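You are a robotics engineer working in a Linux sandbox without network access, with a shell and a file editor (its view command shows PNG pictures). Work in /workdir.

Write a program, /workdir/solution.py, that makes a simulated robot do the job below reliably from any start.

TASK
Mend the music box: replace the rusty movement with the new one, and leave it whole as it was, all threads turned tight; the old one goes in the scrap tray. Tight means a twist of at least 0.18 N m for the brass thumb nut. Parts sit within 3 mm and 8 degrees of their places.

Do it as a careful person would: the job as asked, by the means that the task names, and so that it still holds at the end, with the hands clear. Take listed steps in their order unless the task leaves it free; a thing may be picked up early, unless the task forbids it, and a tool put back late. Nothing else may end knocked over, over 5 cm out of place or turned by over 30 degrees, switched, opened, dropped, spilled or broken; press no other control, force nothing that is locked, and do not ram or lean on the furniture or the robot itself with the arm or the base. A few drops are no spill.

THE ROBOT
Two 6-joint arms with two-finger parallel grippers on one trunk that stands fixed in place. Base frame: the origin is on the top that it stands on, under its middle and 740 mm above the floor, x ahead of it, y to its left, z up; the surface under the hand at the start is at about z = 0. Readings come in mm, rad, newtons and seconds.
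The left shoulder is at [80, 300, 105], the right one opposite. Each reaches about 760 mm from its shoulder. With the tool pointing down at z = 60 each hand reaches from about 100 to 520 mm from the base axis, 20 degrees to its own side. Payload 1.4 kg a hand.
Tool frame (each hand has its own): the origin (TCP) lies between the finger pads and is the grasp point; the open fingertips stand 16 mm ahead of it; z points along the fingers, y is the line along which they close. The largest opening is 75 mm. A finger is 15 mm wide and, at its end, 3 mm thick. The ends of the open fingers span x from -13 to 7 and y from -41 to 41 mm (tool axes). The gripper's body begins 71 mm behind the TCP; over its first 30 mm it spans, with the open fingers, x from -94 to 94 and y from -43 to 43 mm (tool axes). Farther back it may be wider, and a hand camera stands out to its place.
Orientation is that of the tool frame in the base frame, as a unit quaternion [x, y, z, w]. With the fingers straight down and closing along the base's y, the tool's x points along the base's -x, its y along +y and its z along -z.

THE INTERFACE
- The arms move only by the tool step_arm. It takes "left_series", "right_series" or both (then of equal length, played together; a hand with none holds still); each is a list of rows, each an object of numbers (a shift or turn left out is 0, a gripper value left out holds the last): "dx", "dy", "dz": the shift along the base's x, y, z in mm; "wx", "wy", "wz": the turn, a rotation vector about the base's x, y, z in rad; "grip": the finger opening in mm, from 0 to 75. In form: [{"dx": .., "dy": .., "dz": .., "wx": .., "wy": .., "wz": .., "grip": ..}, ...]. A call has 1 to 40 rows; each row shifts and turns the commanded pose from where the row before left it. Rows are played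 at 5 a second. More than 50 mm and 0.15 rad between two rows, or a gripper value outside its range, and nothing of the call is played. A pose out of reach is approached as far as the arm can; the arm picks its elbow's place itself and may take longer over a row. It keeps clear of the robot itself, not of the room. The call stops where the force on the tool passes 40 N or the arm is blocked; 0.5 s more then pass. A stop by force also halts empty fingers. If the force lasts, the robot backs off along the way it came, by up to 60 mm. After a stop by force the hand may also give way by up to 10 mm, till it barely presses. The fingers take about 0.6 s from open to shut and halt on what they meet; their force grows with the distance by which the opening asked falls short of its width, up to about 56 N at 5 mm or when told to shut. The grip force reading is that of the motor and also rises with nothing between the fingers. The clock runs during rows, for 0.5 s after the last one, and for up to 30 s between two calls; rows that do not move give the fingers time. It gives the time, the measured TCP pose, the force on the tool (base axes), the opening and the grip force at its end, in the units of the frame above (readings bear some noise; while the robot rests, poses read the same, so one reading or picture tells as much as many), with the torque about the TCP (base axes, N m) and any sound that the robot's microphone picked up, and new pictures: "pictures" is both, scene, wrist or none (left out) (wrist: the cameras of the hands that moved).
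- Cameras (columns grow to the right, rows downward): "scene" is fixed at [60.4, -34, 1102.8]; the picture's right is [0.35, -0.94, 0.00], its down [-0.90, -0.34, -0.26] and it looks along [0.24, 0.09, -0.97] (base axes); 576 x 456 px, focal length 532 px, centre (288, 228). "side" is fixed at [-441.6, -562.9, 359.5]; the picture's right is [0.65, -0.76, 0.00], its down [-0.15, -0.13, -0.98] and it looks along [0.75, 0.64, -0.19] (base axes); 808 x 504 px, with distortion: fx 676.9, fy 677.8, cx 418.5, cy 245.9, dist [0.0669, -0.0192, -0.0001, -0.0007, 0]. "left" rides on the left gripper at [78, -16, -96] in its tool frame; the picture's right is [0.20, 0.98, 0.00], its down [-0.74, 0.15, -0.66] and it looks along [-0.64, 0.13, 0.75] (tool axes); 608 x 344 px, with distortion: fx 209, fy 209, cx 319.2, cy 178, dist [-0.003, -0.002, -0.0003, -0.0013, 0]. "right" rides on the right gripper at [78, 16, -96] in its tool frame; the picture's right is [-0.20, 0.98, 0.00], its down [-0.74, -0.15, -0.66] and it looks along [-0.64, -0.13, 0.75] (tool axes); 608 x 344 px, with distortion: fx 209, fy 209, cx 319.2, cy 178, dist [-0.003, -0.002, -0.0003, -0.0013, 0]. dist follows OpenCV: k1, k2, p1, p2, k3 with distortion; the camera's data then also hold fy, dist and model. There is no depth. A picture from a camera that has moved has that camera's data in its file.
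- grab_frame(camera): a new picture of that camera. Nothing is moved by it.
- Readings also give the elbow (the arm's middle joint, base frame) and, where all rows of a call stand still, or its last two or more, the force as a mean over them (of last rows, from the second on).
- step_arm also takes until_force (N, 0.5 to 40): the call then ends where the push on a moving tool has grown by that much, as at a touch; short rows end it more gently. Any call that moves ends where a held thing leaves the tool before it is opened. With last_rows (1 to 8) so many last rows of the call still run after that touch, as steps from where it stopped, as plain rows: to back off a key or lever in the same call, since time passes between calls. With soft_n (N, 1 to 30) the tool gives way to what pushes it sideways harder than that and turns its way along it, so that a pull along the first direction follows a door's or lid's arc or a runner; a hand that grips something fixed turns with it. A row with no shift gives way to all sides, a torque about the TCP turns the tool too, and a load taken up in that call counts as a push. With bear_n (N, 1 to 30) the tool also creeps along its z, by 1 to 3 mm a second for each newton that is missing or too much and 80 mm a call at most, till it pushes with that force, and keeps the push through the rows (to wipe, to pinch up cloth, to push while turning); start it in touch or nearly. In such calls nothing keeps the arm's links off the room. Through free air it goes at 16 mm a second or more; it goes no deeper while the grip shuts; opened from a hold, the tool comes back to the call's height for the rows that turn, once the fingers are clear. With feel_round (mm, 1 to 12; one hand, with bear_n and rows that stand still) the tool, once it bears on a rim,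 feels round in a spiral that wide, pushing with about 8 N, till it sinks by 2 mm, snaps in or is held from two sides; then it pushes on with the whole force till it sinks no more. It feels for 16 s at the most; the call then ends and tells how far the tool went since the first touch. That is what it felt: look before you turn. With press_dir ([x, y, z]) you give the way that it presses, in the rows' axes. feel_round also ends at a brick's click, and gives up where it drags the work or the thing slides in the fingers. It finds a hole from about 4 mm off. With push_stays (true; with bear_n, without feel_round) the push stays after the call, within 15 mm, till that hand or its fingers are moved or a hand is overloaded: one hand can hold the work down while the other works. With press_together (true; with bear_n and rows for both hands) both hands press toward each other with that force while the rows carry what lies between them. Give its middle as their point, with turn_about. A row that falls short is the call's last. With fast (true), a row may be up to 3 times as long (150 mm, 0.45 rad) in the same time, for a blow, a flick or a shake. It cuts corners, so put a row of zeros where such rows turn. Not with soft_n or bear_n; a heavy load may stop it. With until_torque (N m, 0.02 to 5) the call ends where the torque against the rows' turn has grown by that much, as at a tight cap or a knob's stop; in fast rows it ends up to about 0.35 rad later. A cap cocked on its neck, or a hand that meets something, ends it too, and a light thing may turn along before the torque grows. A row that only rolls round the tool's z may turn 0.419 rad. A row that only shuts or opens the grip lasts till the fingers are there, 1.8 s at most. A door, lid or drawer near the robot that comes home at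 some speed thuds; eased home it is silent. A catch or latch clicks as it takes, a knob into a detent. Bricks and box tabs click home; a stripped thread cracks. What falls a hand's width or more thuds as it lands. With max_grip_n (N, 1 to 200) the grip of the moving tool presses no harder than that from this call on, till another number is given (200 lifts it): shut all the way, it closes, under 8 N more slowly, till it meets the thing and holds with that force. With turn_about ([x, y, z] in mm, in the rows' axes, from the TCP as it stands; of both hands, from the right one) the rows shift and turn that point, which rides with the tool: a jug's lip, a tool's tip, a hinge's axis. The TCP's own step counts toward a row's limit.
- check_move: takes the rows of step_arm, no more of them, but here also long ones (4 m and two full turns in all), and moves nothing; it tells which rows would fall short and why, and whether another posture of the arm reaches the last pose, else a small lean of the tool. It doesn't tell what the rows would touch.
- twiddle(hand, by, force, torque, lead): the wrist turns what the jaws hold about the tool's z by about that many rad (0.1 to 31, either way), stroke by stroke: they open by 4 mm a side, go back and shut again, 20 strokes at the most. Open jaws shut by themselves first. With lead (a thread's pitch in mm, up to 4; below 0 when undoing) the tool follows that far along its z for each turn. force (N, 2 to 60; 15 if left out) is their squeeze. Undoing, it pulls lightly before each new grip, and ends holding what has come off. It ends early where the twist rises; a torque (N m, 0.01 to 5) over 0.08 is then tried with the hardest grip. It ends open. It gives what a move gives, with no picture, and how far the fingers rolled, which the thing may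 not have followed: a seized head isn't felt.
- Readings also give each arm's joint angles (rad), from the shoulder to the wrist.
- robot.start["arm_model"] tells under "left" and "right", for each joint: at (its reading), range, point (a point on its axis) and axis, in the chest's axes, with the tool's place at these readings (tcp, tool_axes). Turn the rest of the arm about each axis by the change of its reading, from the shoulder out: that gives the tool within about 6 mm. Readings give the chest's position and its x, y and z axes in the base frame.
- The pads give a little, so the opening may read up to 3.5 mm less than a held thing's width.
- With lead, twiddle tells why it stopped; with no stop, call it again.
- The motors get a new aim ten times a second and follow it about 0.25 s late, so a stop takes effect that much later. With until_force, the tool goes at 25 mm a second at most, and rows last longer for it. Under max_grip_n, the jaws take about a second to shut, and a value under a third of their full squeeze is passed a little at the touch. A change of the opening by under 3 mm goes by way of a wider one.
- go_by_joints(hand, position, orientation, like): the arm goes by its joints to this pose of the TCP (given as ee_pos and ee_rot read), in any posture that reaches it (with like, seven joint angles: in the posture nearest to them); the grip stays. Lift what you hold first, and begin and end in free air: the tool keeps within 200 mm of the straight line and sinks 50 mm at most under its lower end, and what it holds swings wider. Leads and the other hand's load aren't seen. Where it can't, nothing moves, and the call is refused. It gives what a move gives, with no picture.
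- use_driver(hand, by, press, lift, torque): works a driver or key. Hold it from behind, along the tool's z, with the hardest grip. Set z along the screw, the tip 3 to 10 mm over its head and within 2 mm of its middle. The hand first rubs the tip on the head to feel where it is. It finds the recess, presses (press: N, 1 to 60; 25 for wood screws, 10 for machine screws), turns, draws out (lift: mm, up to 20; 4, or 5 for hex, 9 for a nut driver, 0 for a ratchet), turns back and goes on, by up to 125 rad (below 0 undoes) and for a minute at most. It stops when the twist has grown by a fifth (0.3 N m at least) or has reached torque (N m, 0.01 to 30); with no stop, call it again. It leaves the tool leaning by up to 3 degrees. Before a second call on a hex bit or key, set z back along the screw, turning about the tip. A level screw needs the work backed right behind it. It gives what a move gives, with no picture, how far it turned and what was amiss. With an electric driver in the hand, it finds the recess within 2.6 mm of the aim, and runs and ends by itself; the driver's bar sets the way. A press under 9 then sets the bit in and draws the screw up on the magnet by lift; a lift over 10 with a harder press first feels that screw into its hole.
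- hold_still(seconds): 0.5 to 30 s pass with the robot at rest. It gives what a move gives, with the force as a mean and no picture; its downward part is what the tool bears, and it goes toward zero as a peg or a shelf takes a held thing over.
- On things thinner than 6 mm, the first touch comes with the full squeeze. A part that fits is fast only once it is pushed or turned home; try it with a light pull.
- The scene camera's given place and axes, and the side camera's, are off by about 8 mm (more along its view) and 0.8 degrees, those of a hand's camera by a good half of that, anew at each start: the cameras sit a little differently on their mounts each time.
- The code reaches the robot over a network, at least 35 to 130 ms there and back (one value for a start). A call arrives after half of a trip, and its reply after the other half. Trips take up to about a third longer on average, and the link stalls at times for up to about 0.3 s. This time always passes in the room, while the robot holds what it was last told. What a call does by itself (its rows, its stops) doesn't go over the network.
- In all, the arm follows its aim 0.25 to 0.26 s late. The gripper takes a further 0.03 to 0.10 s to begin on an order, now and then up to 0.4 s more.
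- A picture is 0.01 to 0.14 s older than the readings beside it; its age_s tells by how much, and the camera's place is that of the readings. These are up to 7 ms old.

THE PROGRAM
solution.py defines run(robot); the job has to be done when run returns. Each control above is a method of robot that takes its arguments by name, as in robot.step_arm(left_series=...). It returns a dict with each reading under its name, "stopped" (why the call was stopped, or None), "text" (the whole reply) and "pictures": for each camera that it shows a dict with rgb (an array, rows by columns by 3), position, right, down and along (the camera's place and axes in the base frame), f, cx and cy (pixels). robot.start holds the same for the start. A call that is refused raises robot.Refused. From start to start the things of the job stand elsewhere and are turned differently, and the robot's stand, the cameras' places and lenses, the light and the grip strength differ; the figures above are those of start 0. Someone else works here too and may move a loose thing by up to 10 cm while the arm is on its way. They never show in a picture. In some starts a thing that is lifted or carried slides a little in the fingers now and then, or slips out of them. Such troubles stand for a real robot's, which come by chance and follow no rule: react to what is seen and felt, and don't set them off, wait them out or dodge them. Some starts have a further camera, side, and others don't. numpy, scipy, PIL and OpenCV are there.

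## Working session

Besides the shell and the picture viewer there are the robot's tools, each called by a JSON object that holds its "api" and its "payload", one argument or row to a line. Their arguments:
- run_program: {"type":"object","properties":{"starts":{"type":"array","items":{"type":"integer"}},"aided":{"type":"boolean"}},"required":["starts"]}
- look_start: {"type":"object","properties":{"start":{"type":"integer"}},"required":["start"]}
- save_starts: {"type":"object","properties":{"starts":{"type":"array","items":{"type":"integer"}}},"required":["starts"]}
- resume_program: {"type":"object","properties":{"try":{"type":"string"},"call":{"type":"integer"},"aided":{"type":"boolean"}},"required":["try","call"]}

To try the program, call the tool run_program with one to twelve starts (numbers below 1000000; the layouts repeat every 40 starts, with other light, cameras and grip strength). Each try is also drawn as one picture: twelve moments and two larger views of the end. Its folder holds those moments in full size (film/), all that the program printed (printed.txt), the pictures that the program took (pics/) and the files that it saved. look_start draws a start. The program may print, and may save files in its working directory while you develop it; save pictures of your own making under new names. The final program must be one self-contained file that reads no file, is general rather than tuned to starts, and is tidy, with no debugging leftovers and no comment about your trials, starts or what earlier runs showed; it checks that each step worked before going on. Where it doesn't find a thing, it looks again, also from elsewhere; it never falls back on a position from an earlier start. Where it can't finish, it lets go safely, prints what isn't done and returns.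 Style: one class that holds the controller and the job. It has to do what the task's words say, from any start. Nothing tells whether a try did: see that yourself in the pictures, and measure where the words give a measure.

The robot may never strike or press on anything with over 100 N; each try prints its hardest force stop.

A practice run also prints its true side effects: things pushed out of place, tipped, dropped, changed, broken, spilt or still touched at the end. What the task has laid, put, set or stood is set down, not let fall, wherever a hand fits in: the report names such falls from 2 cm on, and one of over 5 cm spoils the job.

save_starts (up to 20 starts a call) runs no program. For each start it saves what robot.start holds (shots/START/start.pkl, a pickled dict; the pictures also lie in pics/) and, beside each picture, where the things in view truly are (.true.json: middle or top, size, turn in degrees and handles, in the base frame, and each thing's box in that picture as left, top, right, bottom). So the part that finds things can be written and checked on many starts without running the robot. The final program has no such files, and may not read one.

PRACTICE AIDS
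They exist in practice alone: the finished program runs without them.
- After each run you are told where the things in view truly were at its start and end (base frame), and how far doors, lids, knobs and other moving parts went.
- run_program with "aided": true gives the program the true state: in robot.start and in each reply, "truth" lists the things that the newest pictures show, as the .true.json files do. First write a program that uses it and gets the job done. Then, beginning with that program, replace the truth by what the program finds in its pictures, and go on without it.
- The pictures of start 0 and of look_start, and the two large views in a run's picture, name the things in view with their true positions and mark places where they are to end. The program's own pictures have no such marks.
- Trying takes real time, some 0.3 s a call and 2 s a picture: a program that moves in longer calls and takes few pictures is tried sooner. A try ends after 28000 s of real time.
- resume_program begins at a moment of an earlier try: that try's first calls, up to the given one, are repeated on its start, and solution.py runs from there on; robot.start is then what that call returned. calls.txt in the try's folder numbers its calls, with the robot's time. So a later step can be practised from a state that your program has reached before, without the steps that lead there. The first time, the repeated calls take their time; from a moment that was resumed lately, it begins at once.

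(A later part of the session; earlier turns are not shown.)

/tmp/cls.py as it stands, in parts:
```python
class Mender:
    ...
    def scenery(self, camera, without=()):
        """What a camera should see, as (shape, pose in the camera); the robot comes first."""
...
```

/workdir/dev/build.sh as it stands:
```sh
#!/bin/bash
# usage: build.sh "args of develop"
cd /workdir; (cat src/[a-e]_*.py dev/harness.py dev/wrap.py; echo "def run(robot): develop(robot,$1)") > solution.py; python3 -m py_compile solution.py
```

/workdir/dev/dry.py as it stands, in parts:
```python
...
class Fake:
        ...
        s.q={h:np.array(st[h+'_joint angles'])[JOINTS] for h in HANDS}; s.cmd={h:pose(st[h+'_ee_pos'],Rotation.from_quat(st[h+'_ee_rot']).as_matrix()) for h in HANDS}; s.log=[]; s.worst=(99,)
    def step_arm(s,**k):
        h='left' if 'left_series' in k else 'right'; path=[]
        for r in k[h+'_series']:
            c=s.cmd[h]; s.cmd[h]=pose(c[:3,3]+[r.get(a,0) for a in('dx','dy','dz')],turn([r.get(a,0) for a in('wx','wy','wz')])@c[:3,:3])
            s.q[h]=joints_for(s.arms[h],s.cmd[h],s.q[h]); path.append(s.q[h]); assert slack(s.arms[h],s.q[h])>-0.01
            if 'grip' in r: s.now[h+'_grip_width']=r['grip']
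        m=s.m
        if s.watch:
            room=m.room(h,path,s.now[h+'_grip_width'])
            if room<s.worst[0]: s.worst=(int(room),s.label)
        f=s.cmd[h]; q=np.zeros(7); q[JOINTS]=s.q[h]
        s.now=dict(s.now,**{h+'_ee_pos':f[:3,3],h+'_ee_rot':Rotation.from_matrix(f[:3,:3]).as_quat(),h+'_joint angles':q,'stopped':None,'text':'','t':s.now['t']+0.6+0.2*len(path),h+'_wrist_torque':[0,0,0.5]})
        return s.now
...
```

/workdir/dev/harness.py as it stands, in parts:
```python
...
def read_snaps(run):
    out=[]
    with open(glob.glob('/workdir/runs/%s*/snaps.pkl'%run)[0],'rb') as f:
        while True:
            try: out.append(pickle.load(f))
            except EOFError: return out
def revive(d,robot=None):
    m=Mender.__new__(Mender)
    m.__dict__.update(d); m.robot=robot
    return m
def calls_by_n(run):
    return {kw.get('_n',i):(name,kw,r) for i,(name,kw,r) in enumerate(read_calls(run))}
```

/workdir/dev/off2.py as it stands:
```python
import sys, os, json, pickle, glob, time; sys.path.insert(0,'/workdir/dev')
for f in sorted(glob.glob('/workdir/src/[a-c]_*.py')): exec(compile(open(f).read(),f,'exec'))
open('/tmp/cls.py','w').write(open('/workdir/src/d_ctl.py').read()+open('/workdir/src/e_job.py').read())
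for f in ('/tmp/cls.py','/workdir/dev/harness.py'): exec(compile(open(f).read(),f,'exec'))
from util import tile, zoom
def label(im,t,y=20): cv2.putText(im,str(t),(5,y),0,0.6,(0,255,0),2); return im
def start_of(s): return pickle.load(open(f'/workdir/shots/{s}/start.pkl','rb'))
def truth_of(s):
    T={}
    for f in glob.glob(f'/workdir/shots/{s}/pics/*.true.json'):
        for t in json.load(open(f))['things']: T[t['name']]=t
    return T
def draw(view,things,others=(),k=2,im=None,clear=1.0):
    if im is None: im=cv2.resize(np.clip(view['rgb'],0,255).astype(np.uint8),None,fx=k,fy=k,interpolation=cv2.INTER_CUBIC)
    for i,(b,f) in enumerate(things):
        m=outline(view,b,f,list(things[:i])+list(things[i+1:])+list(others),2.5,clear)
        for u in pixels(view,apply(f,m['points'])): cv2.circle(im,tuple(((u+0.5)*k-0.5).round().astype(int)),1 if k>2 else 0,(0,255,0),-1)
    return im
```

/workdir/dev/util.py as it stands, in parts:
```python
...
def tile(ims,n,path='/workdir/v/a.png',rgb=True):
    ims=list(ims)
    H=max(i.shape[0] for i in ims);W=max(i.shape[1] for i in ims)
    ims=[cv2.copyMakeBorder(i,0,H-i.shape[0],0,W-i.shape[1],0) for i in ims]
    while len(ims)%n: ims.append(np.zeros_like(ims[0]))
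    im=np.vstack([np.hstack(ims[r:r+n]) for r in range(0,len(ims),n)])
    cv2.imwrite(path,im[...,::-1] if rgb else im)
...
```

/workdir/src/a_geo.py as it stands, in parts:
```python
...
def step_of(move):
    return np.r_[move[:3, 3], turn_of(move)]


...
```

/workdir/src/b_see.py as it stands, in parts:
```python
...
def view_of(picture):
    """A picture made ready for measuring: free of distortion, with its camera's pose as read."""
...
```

```bash
cd /workdir; cat alltruth.txt | head -60; cat dev/util.py
```

```text
--- 0 ['side', 'scene', 'right', 'left']
    blue parts mat (152.0, 32.0, 2.0) [100.0, 90.0, 5.0] -120.0 0 [0.0, 5.0]
    brass thumb nut (340.0, 113.0, 69.0) [26.0, 26.0, 14.0] -90.0 0 [62.0, 76.0]
    brass thumb nut (340.0, 247.0, 69.0) [26.0, 26.0, 14.0] -90.0 0 [62.0, 76.0]
    leaflet (591.0, 266.0, 133.0) [420.0, 193.0, 265.0] -101.0 0 [0.0, 265.0]
    music box case (340.0, 180.0, 44.0) [170.0, 78.0, 59.0] -90.0 0 [14.0, 73.0]
    music scrap (321.0, -104.0, 4.0) [124.0, 104.0] -74.0 None None
    new movement (175.0, 101.0, 40.0) [52.0, 44.0, 74.0] -65.0 6 [0.0, 80.0]
    pale wooden cover (340.0, 180.0, 58.0) [158.0, 58.0, 8.0] -90.0 0 [54.0, 62.0]
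    pink ring cone (340.0, 180.0, 103.0) [24.0, 24.0, 55.0] -90.0 0 [76.0, 131.0]
    scrap tray (321.0, -104.0, 11.0) [130.0, 110.0, 22.0] -74.0 0 [0.0, 22.0]
    silver ring dish (340.0, 180.0, 70.0) [54.0, 54.0, 12.0] -90.0 0 [63.0, 76.0]
--- 1 ['side', 'scene', 'right', 'left']
    blue parts mat (240.0, -80.0, 3.0) [100.0, 90.0, 5.0] -90.0 0 [0.0, 5.0]
    brass thumb nut (290.0, 63.0, 69.0) [26.0, 26.0, 14.0] -90.0 0 [62.0, 76.0]
    brass thumb nut (290.0, 197.0, 69.0) [26.0, 26.0, 14.0] -90.0 0 [62.0, 76.0]
    leaflet (567.0, 155.0, 133.0) [420.0, 193.0, 265.0] -88.0 0 [0.0, 265.0]
    music box case (290.0, 130.0, 44.0) [170.0, 78.0, 59.0] -90.0 0 [14.0, 73.0]
    music scrap (357.0, -147.0, 4.0) [124.0, 104.0] -92.0 None None
    new movement (396.0, 172.0, 37.0) [52.0, 44.0, 74.0] 34.0 0 [0.0, 74.0]
    pale wooden cover (290.0, 130.0, 58.0) [158.0, 58.0, 8.0] -90.0 0 [54.0, 62.0]
    pink ring cone (290.0, 130.0, 103.0) [24.0, 24.0, 55.0] -90.0 0 [76.0, 131.0]
    scrap tray (357.0, -147.0, 11.0) [130.0, 110.0, 22.0] -92.0 0 [0.0, 22.0]
    silver ring dish (290.0, 130.0, 70.0) [54.0, 54.0, 12.0] -90.0 0 [63.0, 76.0]
--- 2 ['side', 'scene', 'right', 'left']
    blue parts mat (84.0, -165.0, 2.0) [100.0, 90.0, 5.0] -72.0 0 [0.0, 5.0]
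    brass thumb nut (240.0, -37.0, 69.0) [26.0, 26.0, 14.0] -90.0 0 [62.0, 76.0]
    brass thumb nut (240.0, 97.0, 69.0) [26.0, 26.0, 14.0] -90.0 0 [62.0, 76.0]
    leaflet (502.0, 27.0, 133.0) [420.0, 193.0, 265.0] -89.0 0 [0.0, 265.0]
    music box case (240.0, 30.0, 44.0) [170.0, 78.0, 59.0] -90.0 0 [14.0, 73.0]
    music scrap (268.0, -186.0, 4.0) [124.0, 104.0] -111.0 None None
    new movement (73.0, -122.0, 42.0) [52.0, 44.0, 74.0] -89.0 0 [5.0, 79.0]
    pale wooden cover (240.0, 30.0, 58.0) [158.0, 58.0, 8.0] -90.0 0 [54.0, 62.0]
    pink ring cone (240.0, 30.0, 103.0) [24.0, 24.0, 55.0] -90.0 0 [76.0, 131.0]
    scrap tray (268.0, -186.0, 11.0) [130.0, 110.0, 22.0] -111.0 0 [0.0, 22.0]
    silver ring dish (240.0, 30.0, 70.0) [54.0, 54.0, 12.0] -90.0 0 [63.0, 76.0]
--- 3 ['side', 'scene', 'right', 'left']
    blue parts mat (290.0, -130.0, 3.0) [100.0, 90.0, 5.0] -90.0 0 [0.0, 5.0]
    brass thumb nut (340.0, 13.0, 69.0) [26.0, 26.0, 14.0] -90.0 0 [62.0, 76.0]
    brass thumb nut (340.0, 147.0, 69.0) [26.0, 26.0, 14.0] -90.0 0 [62.0, 76.0]
    leaflet (631.0, 148.0, 133.0) [420.0, 193.0, 265.0] -91.0 0 [0.0, 265.0]
    music box case (340.0, 80.0, 44.0) [170.0, 78.0, 59.0] -90.0 0 [14.0, 73.0]
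    music scrap (414.0, -133.0, 4.0) [124.0, 104.0] -90.0 None None
    new movement (180.0, -48.0, 37.0) [52.0, 44.0, 74.0] 19.0 0 [0.0, 74.0]
    pale wooden cover (340.0, 80.0, 58.0) [158.0, 58.0, 8.0] -90.0 0 [54.0, 62.0]
    pink ring cone (340.0, 80.0, 103.0) [24.0, 24.0, 55.0] -90.0 0 [76.0, 131.0]
    scrap tray (414.0, -133.0, 11.0) [130.0, 110.0, 22.0] -90.0 0 [0.0, 22.0]
    silver ring dish (340.0, 80.0, 70.0) [54.0, 54.0, 12.0] -90.0 0 [63.0, 76.0]
--- 4 ['side', 'scene', 'right', 'left']
    blue parts mat (290.0, -180.0, 3.0) [100.0, 90.0, 5.0] -90.0 0 [0.0, 5.0]
    brass thumb nut (340.0, -37.0, 69.0) [26.0, 26.0, 14.0] -90.0 0 [62.0, 76.0]
    brass thumb nut (340.0, 97.0, 69.0) [26.0, 26.0, 14.0] -90.0 0 [62.0, 76.0]
    leaflet (532.0, 152.0, 133.0) [420.0, 193.0, 265.0] -84.0 0 [0.0, 265.0]
    music box case (340.0, 30.0, 44.0) [170.0, 78.0, 59.0] -90.0 0 [14.0, 73.0]
    music scrap (492.0, -212.0, 4.0) [124.0, 104.0] -102.0 None None
    new movement (217.0, 73.0, 37.0) [52.0, 44.0, 74.0] 8.0 0 [0.0, 74.0]
    pale wooden cover (340.0, 30.0, 58.0) [158.0, 58.0, 8.0] -90.0 0 [54.0, 62.0]
    pink ring cone (340.0, 30.0, 103.0) [24.0, 24.0, 55.0] -90.0 0 [76.0, 131.0]
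    scrap tray (492.0, -212.0, 11.0) [130.0, 110.0, 22.0] -102.0 0 [0.0, 22.0]
    silver ring dish (340.0, 30.0, 70.0) [54.0, 54.0, 12.0] -90.0 0 [63.0, 76.0]
import pickle, numpy as np, cv2, sys, glob, json
sys.path.insert(0,'/workdir/dev')
from base import *
def load(run): return pickle.load(open(glob.glob(f'/workdir/runs/{run}*/log.pkl')[0] if not run.endswith('.pkl') else run,'rb'))
def tile(ims,n,path='/workdir/v/a.png',rgb=True):
    ims=list(ims)
    H=max(i.shape[0] for i in ims);W=max(i.shape[1] for i in ims)
    ims=[cv2.copyMakeBorder(i,0,H-i.shape[0],0,W-i.shape[1],0) for i in ims]
    while len(ims)%n: ims.append(np.zeros_like(ims[0]))
    im=np.vstack([np.hstack(ims[r:r+n]) for r in range(0,len(ims),n)])
    cv2.imwrite(path,im[...,::-1] if rgb else im)
def zoom(im,c,k,size,grid=0):
    w,h=size
    M=np.array([[k,0,w/2-k*c[0]],[0,k,h/2-k*c[1]]],float); o=cv2.warpAffine(np.ascontiguousarray(im),M,(w,h),flags=cv2.INTER_CUBIC)
    if grid:
        for u in range(0,900,grid):
            X_=int(round(k*u+M[0,2])); Y_=int(round(k*u+M[1,2]))
            if 0<=X_<w: cv2.line(o,(X_,0),(X_,8),(0,255,255)); cv2.putText(o,str(u),(X_+2,18),0,0.4,(0,255,255))
            if 0<=Y_<h: cv2.line(o,(0,Y_),(8,Y_),(0,255,255)); cv2.putText(o,str(u),(10,Y_+4),0,0.4,(0,255,255))
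    return o
def proj(p,P):
    R=np.array([p['right'],p['down'],p['along']]); d=(np.atleast_2d(P)-p['position'])@R.T
    return np.c_[p['cx']+p['f']*d[:,0]/d[:,2],p['cy']+p['f']*d[:,1]/d[:,2]]
```

View /workdir/start0/pics/000_scene.png

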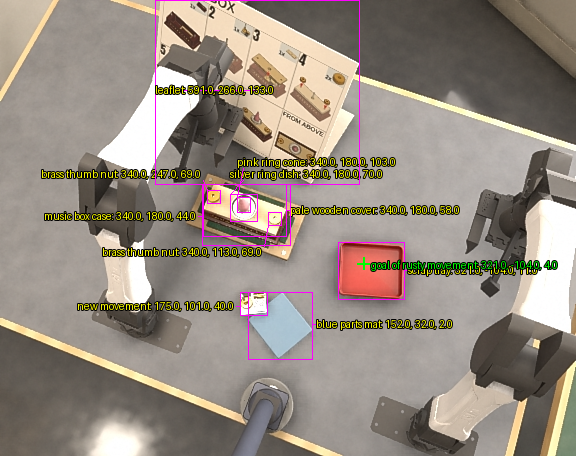

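View /workdir/start0/pics/000_side.png

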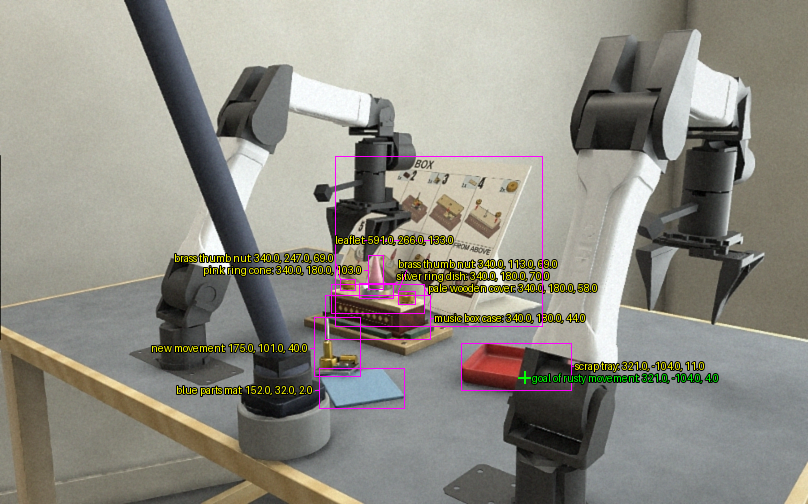

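```bash
cd /workdir; dev/build.sh "" && echo ok
```

```text
ok
```

{"api": "run_program", "payload": {
  "starts": [38,1],
  "aided": true
}}

```text
start 38: the program ran to its end; ended at 213 s after 95 calls; force stops 0; side effects: music nut0 is still touched; picture: runs/014_start38/film.png
truly, at the start (base frame, mm): new movement middle [116.0, 144.0, 37.0], turned 163.0 degrees; pale wooden cover middle [240.0, 180.0, 58.0], turned -90.0 degrees; silver ring dish middle [240.0, 180.0, 70.0], turned -90.0 degrees; pink ring cone middle [240.0, 180.0, 103.0], turned -90.0 degrees; brass thumb nut middle [240.0, 247.0, 69.0], turned -90.0 degrees; brass thumb nut middle [240.0, 113.0, 69.0], turned -90.0 degrees; music scrap top [360.0, -58.0, 4.0], turned -105.0 degrees; leaflet middle [437.0, 264.0, 133.0], turned -79.0 degrees; music box case middle [240.0, 180.0, 44.0], turned -90.0 degrees; scrap tray middle [360.0, -58.0, 11.0], turned -105.0 degrees; blue parts mat middle [190.0, -30.0, 3.0], turned -90.0 degrees; white stock tub middle [568.0, -644.0, 35.0], turned -90.0 degrees
truly, at the end (base frame, mm): new movement middle [116.0, 144.0, 37.0], turned 163.0 degrees; pale wooden cover middle [240.0, 180.0, 58.0], turned -89.0 degrees; silver ring dish middle [229.0, 451.0, 6.0], turned 0.0 degrees; pink ring cone middle [108.0, 57.0, 28.0], turned -90.0 degrees; brass thumb nut middle [239.0, 247.0, 74.0], turned -40.0 degrees; brass thumb nut middle [241.0, 113.0, 69.0], turned -89.0 degrees; rusty movement middle [240.0, 167.0, 59.0], turned -89.0 degrees; music scrap top [360.0, -58.0, 4.0], turned -105.0 degrees; music box case middle [240.0, 180.0, 44.0], turned -89.0 degrees; leaflet middle [437.0, 264.0, 133.0], turned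 -79.0 degrees; blue parts mat middle [190.0, -30.0, 3.0], turned -90.0 degrees; scrap tray middle [360.0, -58.0, 11.0], turned -105.0 degrees; white stock tub middle [568.0, -644.0, 35.0], turned -90.0 degrees
FAILED take off the left nut

start 1: the program ran to its end; ended at 210 s after 94 calls; force stops 0; side effects: none; picture: runs/014_start1/film.png
truly, at the start (base frame, mm): new movement middle [396.0, 172.0, 37.0], turned 34.0 degrees; pale wooden cover middle [290.0, 130.0, 58.0], turned -90.0 degrees; silver ring dish middle [290.0, 130.0, 70.0], turned -90.0 degrees; pink ring cone middle [290.0, 130.0, 103.0], turned -90.0 degrees; brass thumb nut middle [290.0, 197.0, 69.0], turned -90.0 degrees; brass thumb nut middle [290.0, 63.0, 69.0], turned -90.0 degrees; music scrap top [357.0, -147.0, 4.0], turned -92.0 degrees; scrap tray middle [357.0, -147.0, 11.0], turned -92.0 degrees; music box case middle [290.0, 130.0, 44.0], turned -90.0 degrees; leaflet middle [567.0, 155.0, 133.0], turned -88.0 degrees; blue parts mat middle [240.0, -80.0, 3.0], turned -90.0 degrees
truly, at the end (base frame, mm): new movement middle [396.0, 172.0, 37.0], turned 34.0 degrees; pale wooden cover middle [290.0, 129.0, 58.0], turned -90.0 degrees; silver ring dish middle [143.0, -1.0, 6.0], turned -26.0 degrees; pink ring cone middle [164.0, 72.0, 28.0], turned -68.0 degrees; brass thumb nut middle [290.0, 196.0, 74.0], turned -25.0 degrees; brass thumb nut middle [291.0, 62.0, 69.0], turned -90.0 degrees; rusty movement middle [290.0, 117.0, 59.0], turned -90.0 degrees; music scrap top [357.0, -147.0, 4.0], turned -92.0 degrees; music box case middle [290.0, 129.0, 44.0], turned -90.0 degrees; leaflet middle [567.0, 155.0, 133.0], turned -88.0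 degrees; blue parts mat middle [240.0, -80.0, 3.0], turned -90.0 degrees; scrap tray middle [357.0, -147.0, 11.0], turned -92.0 degrees
FAILED take off the left nut
```

```bash
cd /workdir; cut -c1-330 runs/014_start38/trace.txt | grep -v grab_frame | sed "s/step_arm //"
```

```text
    STEP 0 find the things call 0 t 0.0 real 0 cpu 1
    spot scene board True [224. 171.  -0.] -0
    spot scene tray True [344. -61.   0.] 74
    spot scene mat True [176. -36.   0.] -89
    spot scene leaflet True [417. 258.  -0.] 11
    spot scene new movement True [101. 135.  -0.] 164
1 {'left_series': 18} t 27.2 [183.0, 456.1, 149.7] F [2.0, 1.9, 1.6] T [-0.04, 0.03, 0.03] g 75.0 0.1 
2 {'right_series': 13} t 30.4 [184.1, -458.5, 149.3] F [2.7, -2.1, 1.0] T [0.02, 0.04, 0.0] g 75.0 0.1 
    STEP 1 take off the cone call 2 t 30.4 real 43 cpu 24
3 check_move {'left_series': 6} every row is in reach
    choose cone left yaw -0.79 lean 0.00
4 {'left_series': 2, 'max_grip_n': 200} t 32.0 [183.0, 455.6, 149.6] F [0.4, 0.1, -0.1] T [0.0, 0.02, 0.0] g 20.4 0.1 
6 {'left_series': 2, 'max_grip_n': 200} t 33.4 [183.5, 455.2, 149.8] F [-1.1, 0.0, -1.2] T [0.03, 0.01, -0.01] g 50.4 0.0 
8 {'left_series': 2, 'max_grip_n': 200} t 34.8 [183.6, 455.0, 149.9] F [-1.0, -0.7, -0.8] T [0.01, -0.02, 0.01] g 75.0 0.1 
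10 {'left_series': 19} t 39.5 [175.9, 208.7, 168.8] F [2.7, 0.2, 2.6] T [0.01, -0.02, -0.04] g 75.0 0.1 
    look board 0.39 cover 0.63 Lnut 0.53 Rnut 0.43 dish 0.19 cone 0.39 | tool [-66.8  26.1 171. ]
12 {'left_series': 12} t 43.0 [184.8, 160.2, 168.3] F [-0.4, -1.2, 2.9] T [0.02, 0.04, 0.0] g 75.0 0.1 
    look board 0.48 case 0.44 cover 0.59 Lnut 0.52 Rnut 0.42 dish 0.17 cone 0.40 | tool [-57.  -22.1 170.3]
14 {'left_series': 19} t 48.0 [242.5, 217.6, 168.0] F [1.6, -1.4, 1.0] T [0.08, -0.01, 0.03] g 75.0 0.0 
    look board 0.58 case 0.61 cover 0.76 Lnut 0.42 Rnut 0.51 dish 0.18 cone 0.27 | tool [ -1.7  36.8 169.6]
    calibrated [ 0.75  0.1  -0.56 -0.39 -0.15  1.96] [243.6  175.28]
    choose cone left yaw -0.54 lean 0.00
16 {'left_series': 12} t 51.8 [243.7, 181.4, 156.0] F [2.2, -1.6, 1.2] T [0.01, 0.03, -0.04] g 46.1 0.2 
    look board 0.63 case 0.57 cover 0.32 Lnut 0.39 Rnut 0.44 dish 0.09 cone 0.39 | tool [  0.3  -1.1 157.3]
18 {'left_series': 13} t 55.6 [242.0, 181.4, 93.7] F [-3.4, 2.4, -1.4] T [-0.02, 0.03, 0.02] g 46.1 0.0 
    look board 0.38 case 0.46 cover 0.48 Lnut 0.42 Rnut 0.37 dish 0.19 cone 0.35 | tool [-0.2 -0.5 94.9]
    truth cone [([240.0, 180.0, 103.0], -90.0, 0, 76.0)] est [245.1 174.6  75.5] -91 board [244.9 175. ]
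    settled [0.38 0.4  0.1 ]
20 {'left_series': 2, 'max_grip_n': 20} t 59.0 [241.5, 180.5, 93.5] F [0.1, 1.4, 0.0] T [-0.01, -0.02, -0.05] g 23.0 16.9 
21 {'left_series': 6} t 60.8 [241.0, 180.8, 116.7] F [0.8, 0.0, -2.0] T [-0.02, -0.03, 0.0] g 23.0 16.4 
    look board 0.62 case 0.52 cover 0.49 Lnut 0.37 Rnut 0.40 dish 0.16 cone 0.37 | tool [ -0.8  -1.  117.7] held [-0.3 -1.2 98.6] in hand [-0.7  0.  19.1] tilt 0.5
    truth cone [([240.0, 180.0, 126.0], -90.0, 1, 98.0)] est [244.9 174.1  98.6] -90 board [245.2 175.2]
    free spot [110.  50.   0.] -1.58
23 {'left_series': 18} t 66.1 [107.8, 58.3, 33.8] F [0.2, 0.1, 1.8] T [0.04, -0.02, 0.06] g 23.0 17.2 
    look board 0.25 rusty 0.52 cover 0.25 Rnut 0.36 dish 0.27 cone 0.20 | tool [-138.4 -124.9   33.8] held [-137.9 -125.2   14.7] in hand [-0.7  0.  19.1] tilt 0.2
    truth cone [([104.0, 57.0, 42.0], -90.0, 0, 14.0)] est [106.6  50.2  14.9] -90 board [245.  174.7]
25 {'left_series': 7} t 68.6 [111.5, 58.4, 19.1] F [0.0, -0.5, 6.9] T [0.02, -0.09, 0.03] g 23.0 16.6 
26 {'left_series': 2, 'max_grip_n': 200} t 69.9 [111.1, 59.8, 19.7] F [-0.8, 1.7, 0.2] T [-0.01, 0.0, 0.0] g 36.5 0.0 
27 {'left_series': 8} t 72.0 [111.5, 60.9, 80.9] F [0.6, -0.5, -1.8] T [-0.06, 0.01, 0.01] g 36.5 0.1 
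    look board 0.27 case 0.56 rusty 0.59 cover 0.40 Lnut 0.44 dish 0.18 cone 0.42 | tool [-134.9 -122.4   80.9]
    truth cone [([108.0, 57.0, 28.0], -90.0, 0, 0.0)] est [110.8  50.5   0. ] -90 board [245.  174.9]
    STEP 2 take off the dish call 28 t 72.0 real 101 cpu 29
    choose dish left yaw -0.53 lean 0.00
    choose dish left yaw -0.53 lean 0.00
29 {'left_series': 15} t 76.5 [243.6, 183.4, 103.7] F [1.1, -0.7, 1.8] T [0.01, 0.02, 0.03] g 71.5 0.1 
    look board 0.59 case 0.49 rusty 0.51 cover 0.50 Lnut 0.40 Rnut 0.43 dish 0.20 | tool [  1.2   1.4 104.7]
31 {'left_series': 6} t 78.9 [242.2, 182.3, 81.7] F [0.8, 1.2, 1.5] T [0.05, 0.05, -0.05] g 71.5 0.2 
    look board 0.38 case 0.40 rusty 0.15 cover 0.46 Lnut 0.35 Rnut 0.33 dish 0.25 | tool [-0.   0.9 82.8]
    truth dish [([240.0, 180.0, 70.0], -90.0, 0, 63.0)] est [245.4 174.4  63.5] -90 board [245.  174.7]
    settled [1.39 0.28 0.16]
33 {'left_series': 2, 'max_grip_n': 20} t 81.9 [242.2, 182.5, 81.7] F [-1.0, 0.6, 0.3] T [0.03, -0.01, 0.02] g 52.5 17.1 
34 {'left_series': 8} t 84.1 [242.9, 182.0, 117.3] F [0.1, -0.1, -1.9] T [-0.02, -0.06, 0.04] g 52.5 16.9 
    look board 0.61 case 0.55 cover 0.48 Lnut 0.42 Rnut 0.38 dish 0.25 | tool [  0.8   0.1 118.3] held [ 1.6 -0.3 99. ] in hand [-1.   0.  19.3] tilt 0.5
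    truth dish [([241.0, 181.0, 105.0], -89.0, 0, 99.0)] est [246.6 174.6  99. ] -90 board [245.  174.7]
    free spot [235. 450.   0.] 0.02
36 {'left_series': 26} t 91.1 [226.7, 448.9, 33.1] F [0.6, 0.6, 0.8] T [-0.01, 0.0, -0.01] g 52.5 17.3 
    look dish 0.46 | tool [-10.8 275.8  34.2] held [-10.7 275.9  15.9] in hand [-0.5  0.1 18.4] tilt 0.3
    truth dish [([229.0, 452.0, 21.0], 1.0, 2, 15.0)] est [234.9 450.7  15.4] 3 board [245.  174.7]
38 {'left_series': 7} t 93.3 [227.6, 449.0, 17.4] F [2.3, 2.5, 7.8] T [0.06, 0.05, 0.01] g 52.5 17.5 
39 {'left_series': 2, 'max_grip_n': 200} t 94.5 [227.4, 448.8, 17.8] F [-0.2, 0.2, 0.3] T [-0.05, 0.08, -0.03] g 66.2 0.0 
40 {'left_series': 4} t 96.1 [226.1, 447.4, 36.7] F [0.2, 0.5, -1.8] T [0.05, -0.04, 0.0] g 66.2 0.1 
    look dish 0.24 | tool [-11.4 274.1  37.8]
    truth dish [([229.0, 451.0, 6.0], 0.0, 0, 0.0)] est [235.6 450.6  -0. ] 1 board [245.  174.7]
    STEP 3 take off the left nut call 41 t 96.1 real 139 cpu 32
    swing ('left', np.float64(-2.102530724380812), np.float64(1.497469275619186))
    swing ('left', np.float64(-2.102530724380812), np.float64(1.497469275619186))
42 {'left_series': 40} t 105.1 [242.9, 250.5, 101.6] F [2.1, -1.4, 1.3] T [-0.06, 0.01, 0.04] g 40.2 0.0 
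43 {'left_series': 2} t 106.0 [241.4, 243.5, 101.0] F [2.4, -0.9, 1.7] T [0.0, -0.03, 0.04] g 40.2 0.0 
    look board 0.45 case 0.29 cover 0.63 Lnut 0.36 | tool [ -1.2  64.8 102.7]
45 {'left_series': 6} t 108.2 [243.3, 245.6, 79.6] F [-0.6, -0.4, 2.4] T [0.01, 0.08, 0.01] g 40.2 0.1 
    look board 0.45 case 0.28 cover 0.65 Lnut 0.44 | tool [ 0.6 66.6 81. ]
    truth Lnut [([240.0, 247.0, 69.0], -90.0, 0, 62.0), ([240.0, 113.0, 69.0], -90.0, 0, 62.0)] est [245.2 241.9  62. ] 0 board [244.8 174.8]
    settled [ 0.59 -0.62  0.59]
47 {'left_series': 2, 'max_grip_n': 200} t 109.8 [243.0, 245.8, 79.6] F [-1.9, 0.6, 0.2] T [0.07, 0.02, -0.01] g 24.4 59.0 
48 {'left_series': 12, 'fast': True} t 112.8 [237.4, 246.9, 79.3] F [3.1, -0.5, 0.1] T [-0.02, 0.02, -0.07] g 24.4 59.2 
49 {'left_series': 2, 'max_grip_n': 200} t 114.0 [237.9, 247.3, 79.2] F [0.5, -0.7, 0.5] T [0.0, 0.05, 0.03] g 36.3 0.1 
50 {'left_series': 13, 'fast': True} t 117.2 [242.6, 245.9, 80.4] F [2.5, -0.1, 1.1] T [-0.04, -0.03, 0.03] g 36.3 0.1 
51 {'left_series': 2, 'max_grip_n': 30} t 118.7 [242.6, 246.3, 80.2] F [-1.0, 1.8, -0.3] T [-0.03, -0.02, -0.04] g 24.8 29.1 
52 {'left_series': 12, 'fast': True} t 121.7 [237.6, 246.8, 80.0] F [2.3, -1.5, -0.6] T [0.07, 0.06, -0.1] g 24.8 28.5 
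53 {'left_series': 2, 'max_grip_n': 200} t 123.2 [237.4, 247.0, 79.9] F [-0.3, 0.3, -1.5] T [-0.03, 0.0, -0.01] g 35.6 0.0 
54 {'left_series': 13, 'fast': True} t 126.4 [243.9, 246.9, 80.9] F [1.6, -0.3, 0.2] T [0.0, -0.05, 0.03] g 35.6 0.0 
55 {'left_series': 2, 'max_grip_n': 30} t 128.2 [243.6, 247.7, 80.6] F [-1.8, 2.0, 0.3] T [-0.01, 0.0, 0.03] g 24.6 28.5 
56 {'left_series': 12, 'fast': True} t 131.2 [236.7, 245.1, 80.5] F [2.3, -0.9, 0.0] T [0.09, 0.11, -0.07] g 24.6 28.0 
57 {'left_series': 2, 'max_grip_n': 200} t 132.4 [236.6, 244.9, 80.3] F [-0.9, 0.2, -0.9] T [-0.05, 0.01, -0.03] g 36.5 0.2 
58 {'left_series': 13, 'fast': True} t 135.7 [243.2, 245.9, 80.9] F [1.7, -1.1, 1.0] T [-0.02, -0.05, 0.02] g 36.5 0.1 
59 {'left_series': 2, 'max_grip_n': 30} t 137.2 [243.0, 247.1, 81.2] F [-2.1, 1.1, 0.8] T [0.01, 0.21, 0.07] g 24.9 28.5 
60 {'left_series': 12, 'fast': True} t 140.2 [237.1, 245.7, 80.7] F [3.5, -0.6, -0.1] T [0.0, 0.08, -0.09] g 24.9 28.9 
61 {'left_series': 2, 'max_grip_n': 200} t 141.4 [237.1, 245.9, 80.6] F [-1.4, 1.1, -1.0] T [-0.03, 0.04, -0.02] g 35.7 0.1 
62 {'left_series': 13, 'fast': True} t 144.6 [242.6, 245.5, 83.2] F [1.8, -0.8, 1.2] T [0.02, -0.04, 0.03] g 35.7 0.2 
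63 {'left_series': 2, 'max_grip_n': 30} t 146.1 [242.3, 246.5, 83.3] F [-2.2, -0.2, 0.7] T [0.01, -0.09, 0.02] g 24.6 28.8 
64 {'left_series': 12, 'fast': True} t 149.1 [237.6, 247.3, 82.6] F [3.7, -1.0, 2.0] T [0.04, 0.07, -0.06] g 24.6 28.8 
65 {'left_series': 2, 'max_grip_n': 200} t 150.3 [237.8, 247.6, 82.6] F [0.7, -0.5, 1.4] T [0.03, -0.02, 0.04] g 36.4 0.0 
66 {'left_series': 13, 'fast': True} t 153.4 [242.9, 246.9, 81.3] F [1.4, -1.2, 0.2] T [-0.02, -0.04, 0.03] g 36.4 0.1 
67 {'left_series': 2, 'max_grip_n': 30} t 155.0 [243.1, 247.8, 81.2] F [-0.8, 0.2, -0.4] T [-0.02, 0.01, 0.05] g 24.9 29.1 
68 {'left_series': 12, 'fast': True} t 158.0 [237.5, 245.8, 81.0] F [2.8, -2.5, 0.0] T [0.14, 0.11, -0.09] g 24.9 28.8 
69 {'left_series': 2, 'max_grip_n': 200} t 159.2 [238.0, 246.0, 80.8] F [0.3, 0.1, -0.3] T [0.0, 0.0, -0.01] g 35.7 0.2 
70 {'left_series': 13, 'fast': True} t 162.4 [243.0, 245.7, 83.1] F [0.3, -1.3, 0.8] T [0.0, -0.04, 0.06] g 35.7 0.1 
71 {'left_series': 2, 'max_grip_n': 30} t 163.8 [242.5, 245.9, 83.0] F [-1.8, 2.4, 0.0] T [-0.08, -0.09, -0.02] g 24.6 28.2 
72 {'left_series': 12, 'fast': True} t 166.8 [238.0, 246.0, 82.7] F [3.9, 0.4, 2.7] T [-0.12, 0.15, -0.05] g 24.6 28.8 
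73 {'left_series': 2, 'max_grip_n': 200} t 167.9 [238.9, 246.4, 82.5] F [-0.1, 0.4, 0.6] T [-0.01, 0.03, 0.0] g 36.4 0.1 
74 {'left_series': 13, 'fast': True} t 171.1 [243.5, 247.2, 82.7] F [1.2, 0.1, 1.0] T [-0.02, 0.0, 0.01] g 36.4 0.1 
75 {'left_series': 2, 'max_grip_n': 30} t 172.5 [243.8, 247.6, 82.7] F [-1.3, 1.0, 0.7] T [-0.03, -0.02, 0.01] g 24.9 28.2 
76 {'left_series': 12, 'fast': True} t 175.5 [237.2, 245.0, 82.9] F [1.3, -1.9, 0.1] T [0.09, 0.06, -0.04] g 24.9 29.0 
77 {'left_series': 2, 'max_grip_n': 200} t 176.7 [237.5, 244.7, 83.0] F [0.0, 0.5, 1.0] T [-0.03, 0.02, -0.01] g 35.7 0.1 
78 {'left_series': 13, 'fast': True} t 179.9 [243.2, 245.2, 83.6] F [1.5, -1.0, 1.1] T [0.0, -0.01, -0.01] g 35.7 0.0 
79 {'left_series': 2, 'max_grip_n': 30} t 181.3 [242.8, 245.6, 83.6] F [-1.4, 1.5, 0.8] T [-0.03, 0.02, -0.04] g 24.6 29.0 
80 {'left_series': 12, 'fast': True} t 184.2 [237.7, 246.4, 83.3] F [3.5, 0.2, 1.2] T [0.01, 0.1, -0.09] g 24.6 28.7 
81 {'left_series': 2, 'max_grip_n': 200} t 185.4 [237.7, 246.3, 83.2] F [1.9, -0.2, 1.1] T [0.0, 0.02, -0.07] g 36.4 0.0 
82 {'left_series': 13, 'fast': True} t 188.6 [242.5, 245.4, 83.4] F [0.5, 0.1, 1.6] T [0.01, -0.03, 0.02] g 36.4 0.1 
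83 {'left_series': 2, 'max_grip_n': 30} t 190.2 [242.5, 245.8, 83.5] F [-0.1, 1.0, -0.2] T [0.03, 0.0, -0.03] g 24.8 27.7 
84 {'left_series': 12, 'fast': True} t 193.2 [237.5, 246.4, 83.4] F [3.6, -1.0, 1.6] T [0.03, 0.07, -0.05] g 24.8 27.1 
85 {'left_series': 2, 'max_grip_n': 200} t 194.4 [237.4, 246.5, 83.2] F [-0.1, 0.7, -0.3] T [0.01, -0.03, -0.03] g 35.6 0.0 
86 {'left_series': 13, 'fast': True} t 197.5 [243.2, 245.5, 84.7] F [1.6, -0.3, 0.2] T [-0.01, -0.03, 0.01] g 35.6 0.1 
87 {'left_series': 2, 'max_grip_n': 30} t 198.9 [243.4, 246.8, 84.8] F [-1.1, -0.5, 0.2] T [0.04, -0.08, 0.01] g 24.6 27.5 
88 {'left_series': 12, 'fast': True} t 201.9 [237.2, 245.7, 86.7] F [2.5, -1.4, 2.2] T [-0.03, 0.03, -0.08] g 24.6 27.4 
89 {'left_series': 4} t 203.3 [236.5, 245.4, 94.4] F [-0.2, -1.1, -1.4] T [-0.02, 0.0, 0.01] g 24.6 28.4 
    look board 0.55 case 0.31 rusty 0.21 cover 0.19 Lnut 0.47 | tool [-1.4 66.  96.3] held [-1.4 67.2 76.2] in hand [-0.9  0.2 20.1] tilt 0.2
    truth Lnut [([238.0, 246.0, 84.0], -41.0, 0, 77.0), ([241.0, 113.0, 69.0], -89.0, 0, 62.0)] est [242.9 242.7  76.1] -0 board [244.1 175.4]
91 {'left_series': 3} t 204.9 [237.6, 245.7, 85.5] F [-2.3, 0.1, 0.4] T [0.02, 0.09, 0.03] g 24.6 27.6 
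92 {'left_series': 2, 'max_grip_n': 200} t 206.1 [237.9, 245.8, 84.9] F [0.3, 0.9, 0.1] T [-0.04, -0.01, 0.01] g 36.4 0.1 
93 {'left_series': 13, 'fast': True} t 209.3 [243.1, 246.7, 84.1] F [2.1, -0.6, 0.5] T [0.04, -0.06, 0.01] g 36.4 0.0 
94 {'left_series': 2, 'max_grip_n': 30} t 210.8 [243.5, 247.5, 84.2] F [0.1, -0.7, 0.4] T [0.02, -0.01, 0.04] g 24.8 28.1 
95 {'left_series': 12, 'fast': True} t 213.2 [258.4, 248.4, 85.3] F [-2.8, 1.2, -1.8] T [-0.03, -0.05, -0.01] g 0.0 0.1 stopped in row 9 (left hand): the held thing left the tool; the commanded pose is now the measured one stopped in row 9 (left hand): the held thing left the tool; the commanded pose is now the measured
    FAILED Traceback (most recent call last):
  File "solution.py", line 1470, in develop
    try: step()
         ~~~~^^
  File "solution.py", line 1366, in <lambda>
    + [("take off the " + name, lambda name=name: self.take_nut_off(name)) for name in nuts]
                                                  ~~~~~~~~~~~~~~~~~^^^^^^
  File "solution.py", line 1355, in take_nut_off
    self.unscrew(name)
    ~~~~~~~~~~~~^^^^^^
  File "solution.py", line 1289, in unscrew
    self.roll(hand, name, low, high, 1.0 if stroke < strokes - 1 else 2.5)
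    ~~~~~~~~~^^^^^^^^^^^^^^^^^^^^^^^^^^^^^^^^^^^^^^^^^^^^^^^^^^^^^^^^^^^^^
  File "solution.py", line 1277, in roll
    whole = self.play(hand, path, fast=n > 1, free=not gripped, **options)
  File "solution.py", line 818, in play
    raise RuntimeError("a move ended early: %s" % (reply["stopped"] or "out of reach"))
RuntimeError: a move ended early: stopped in row 9 (left hand): the held thing left the tool; the commanded pose is now the measured one
```

```bash
cd /workdir; export OMP_NUM_THREADS=1 OPENBLAS_NUM_THREADS=1; tail -32 runs/014_start1/trace.txt | cut -c1-260 | head -18
cat > dev/show.py <<'E'
exec(open('/workdir/dev/off2.py').read())
def show(run,ns,k=2,cols=2,crop=None):
    C=calls_by_n(run); S=read_snaps(run); ims=[]
    for n in ns:
        d=[s for s in S if s[0]==n][0][2]; m=revive(d); name,kw,r=C[n]; cam=kw['camera']; v=view_of(r['pictures'][cam])
        sc=m.scenery(cam); im=draw(v,sc[2:],sc[:2],k=k)
        if crop: im=im[crop[1]*k:crop[3]*k,crop[0]*k:crop[2]*k].copy()
        ims.append(label(im,n))
    tile(ims,cols)
if __name__=='__main__' and len(sys.argv)>2:
    show(sys.argv[1],[int(a) for a in sys.argv[2:]],k=2,cols=1 if len(sys.argv)<5 else 2,crop=None if len(sys.argv)<5 else (120,0,520,344))
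E
python3 dev/show.py 014_start38 46 90
python3 - <<'E'
exec(open('/workdir/dev/off2.py').read())
for run in ('014_start38','014_start1'):
  for n,tag,d in read_snaps(run)[-3:]:
    print(n,tag,step_of(d['frames']['case']),step_of(d['frames']['cover']))
E
```

```text
84 step_arm {'left_series': 2, 'max_grip_n': 200} t 189.7 [290.5, 196.0, 86.6] F [0.5, -0.7, -0.2] T [-0.01, -0.02, 0.0] g 35.5 0.0 
85 step_arm {'left_series': 13, 'fast': True} t 192.9 [286.1, 195.0, 84.8] F [2.3, -0.8, 1.3] T [0.0, 0.01, 0.02] g 35.5 0.0 
86 step_arm {'left_series': 2, 'max_grip_n': 30} t 194.3 [286.7, 195.0, 84.8] F [0.1, 0.7, -0.5] T [-0.07, -0.06, -0.04] g 24.6 28.6 
87 step_arm {'left_series': 12, 'fast': True} t 197.4 [291.4, 196.0, 89.9] F [3.0, -0.5, 0.2] T [0.0, -0.06, -0.03] g 24.6 28.4 
88 step_arm {'left_series': 4} t 198.8 [291.0, 196.5, 97.1] F [-0.6, 0.7, -2.3] T [-0.01, -0.02, 0.02] g 24.6 28.5 
89 grab_frame {'camera': 'left'}
    look board 0.60 case 0.33 rusty 0.13 cover 0.33 Lnut 0.40 | tool [-0.5 66.7 96.4] held [-0.4 68.  76.1] in hand [-1.2  0.2 20.3] tilt 0.2
    truth Lnut [([289.0, 198.0, 84.0], -28.0, 1, 77.0), ([291.0, 63.0, 69.0], -89.0, 0, 62.0)] est [283.9 201.6  75.9] 0 board [284.2 133.5]
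90 step_arm {'left_series': 3} t 200.5 [291.7, 196.4, 88.1] F [-0.2, -1.0, 0.7] T [0.0, 0.07, 0.03] g 24.6 28.5 
91 step_arm {'left_series': 2, 'max_grip_n': 200} t 201.7 [291.9, 196.4, 88.2] F [0.0, -0.2, 0.1] T [0.0, 0.01, 0.01] g 36.3 0.1 
92 step_arm {'left_series': 13, 'fast': True} t 204.9 [286.9, 196.4, 85.2] F [2.6, -1.4, 0.6] T [-0.01, 0.0, 0.03] g 36.3 0.1 
93 step_arm {'left_series': 2, 'max_grip_n': 30} t 206.3 [287.4, 196.4, 85.1] F [-0.4, 0.7, -0.3] T [-0.05, 0.02, -0.06] g 24.8 27.4 
94 step_arm {'left_series': 12, 'fast': True} t 209.6 [296.3, 214.9, 86.3] F [3.4, -0.4, 1.3] T [0.1, 0.0, -0.05] g 0.0 39.2 stopped in row 12 (left hand): the held thing left the tool; the commanded pose is now the measured one stopped in row 12 (left hand): 
    FAILED Traceback (most recent call last):
  File "solution.py", line 1470, in develop
    try: step()
         ~~~~^^
  File "solution.py", line 1366, in <lambda>
44 look [ 0.48 -0.02 14.02  0.   -0.    0.  ] [-0.19 -0.03 40.12  0.    0.   -0.  ]
46 look [ 0.46 -0.05 14.02  0.   -0.    0.  ] [-0.2  -0.06 40.14  0.    0.   -0.  ]
90 look [ 0.46 -0.04 18.21  0.01  0.    0.  ] [-0.2  -0.06 40.14  0.    0.    0.  ]
43 look [ 0.36 -0.14 14.01  0.    0.    0.01] [-0.07  0.12 40.11  0.    0.   -0.  ]
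45 look [ 0.45 -0.2  14.01  0.    0.    0.  ] [-0.06  0.16 40.13  0.    0.   -0.  ]
89 look [-0.26 -0.32 19.48  0.02  0.02  0.  ] [ 0.11  0.13 40.1   0.    0.   -0.  ]
```

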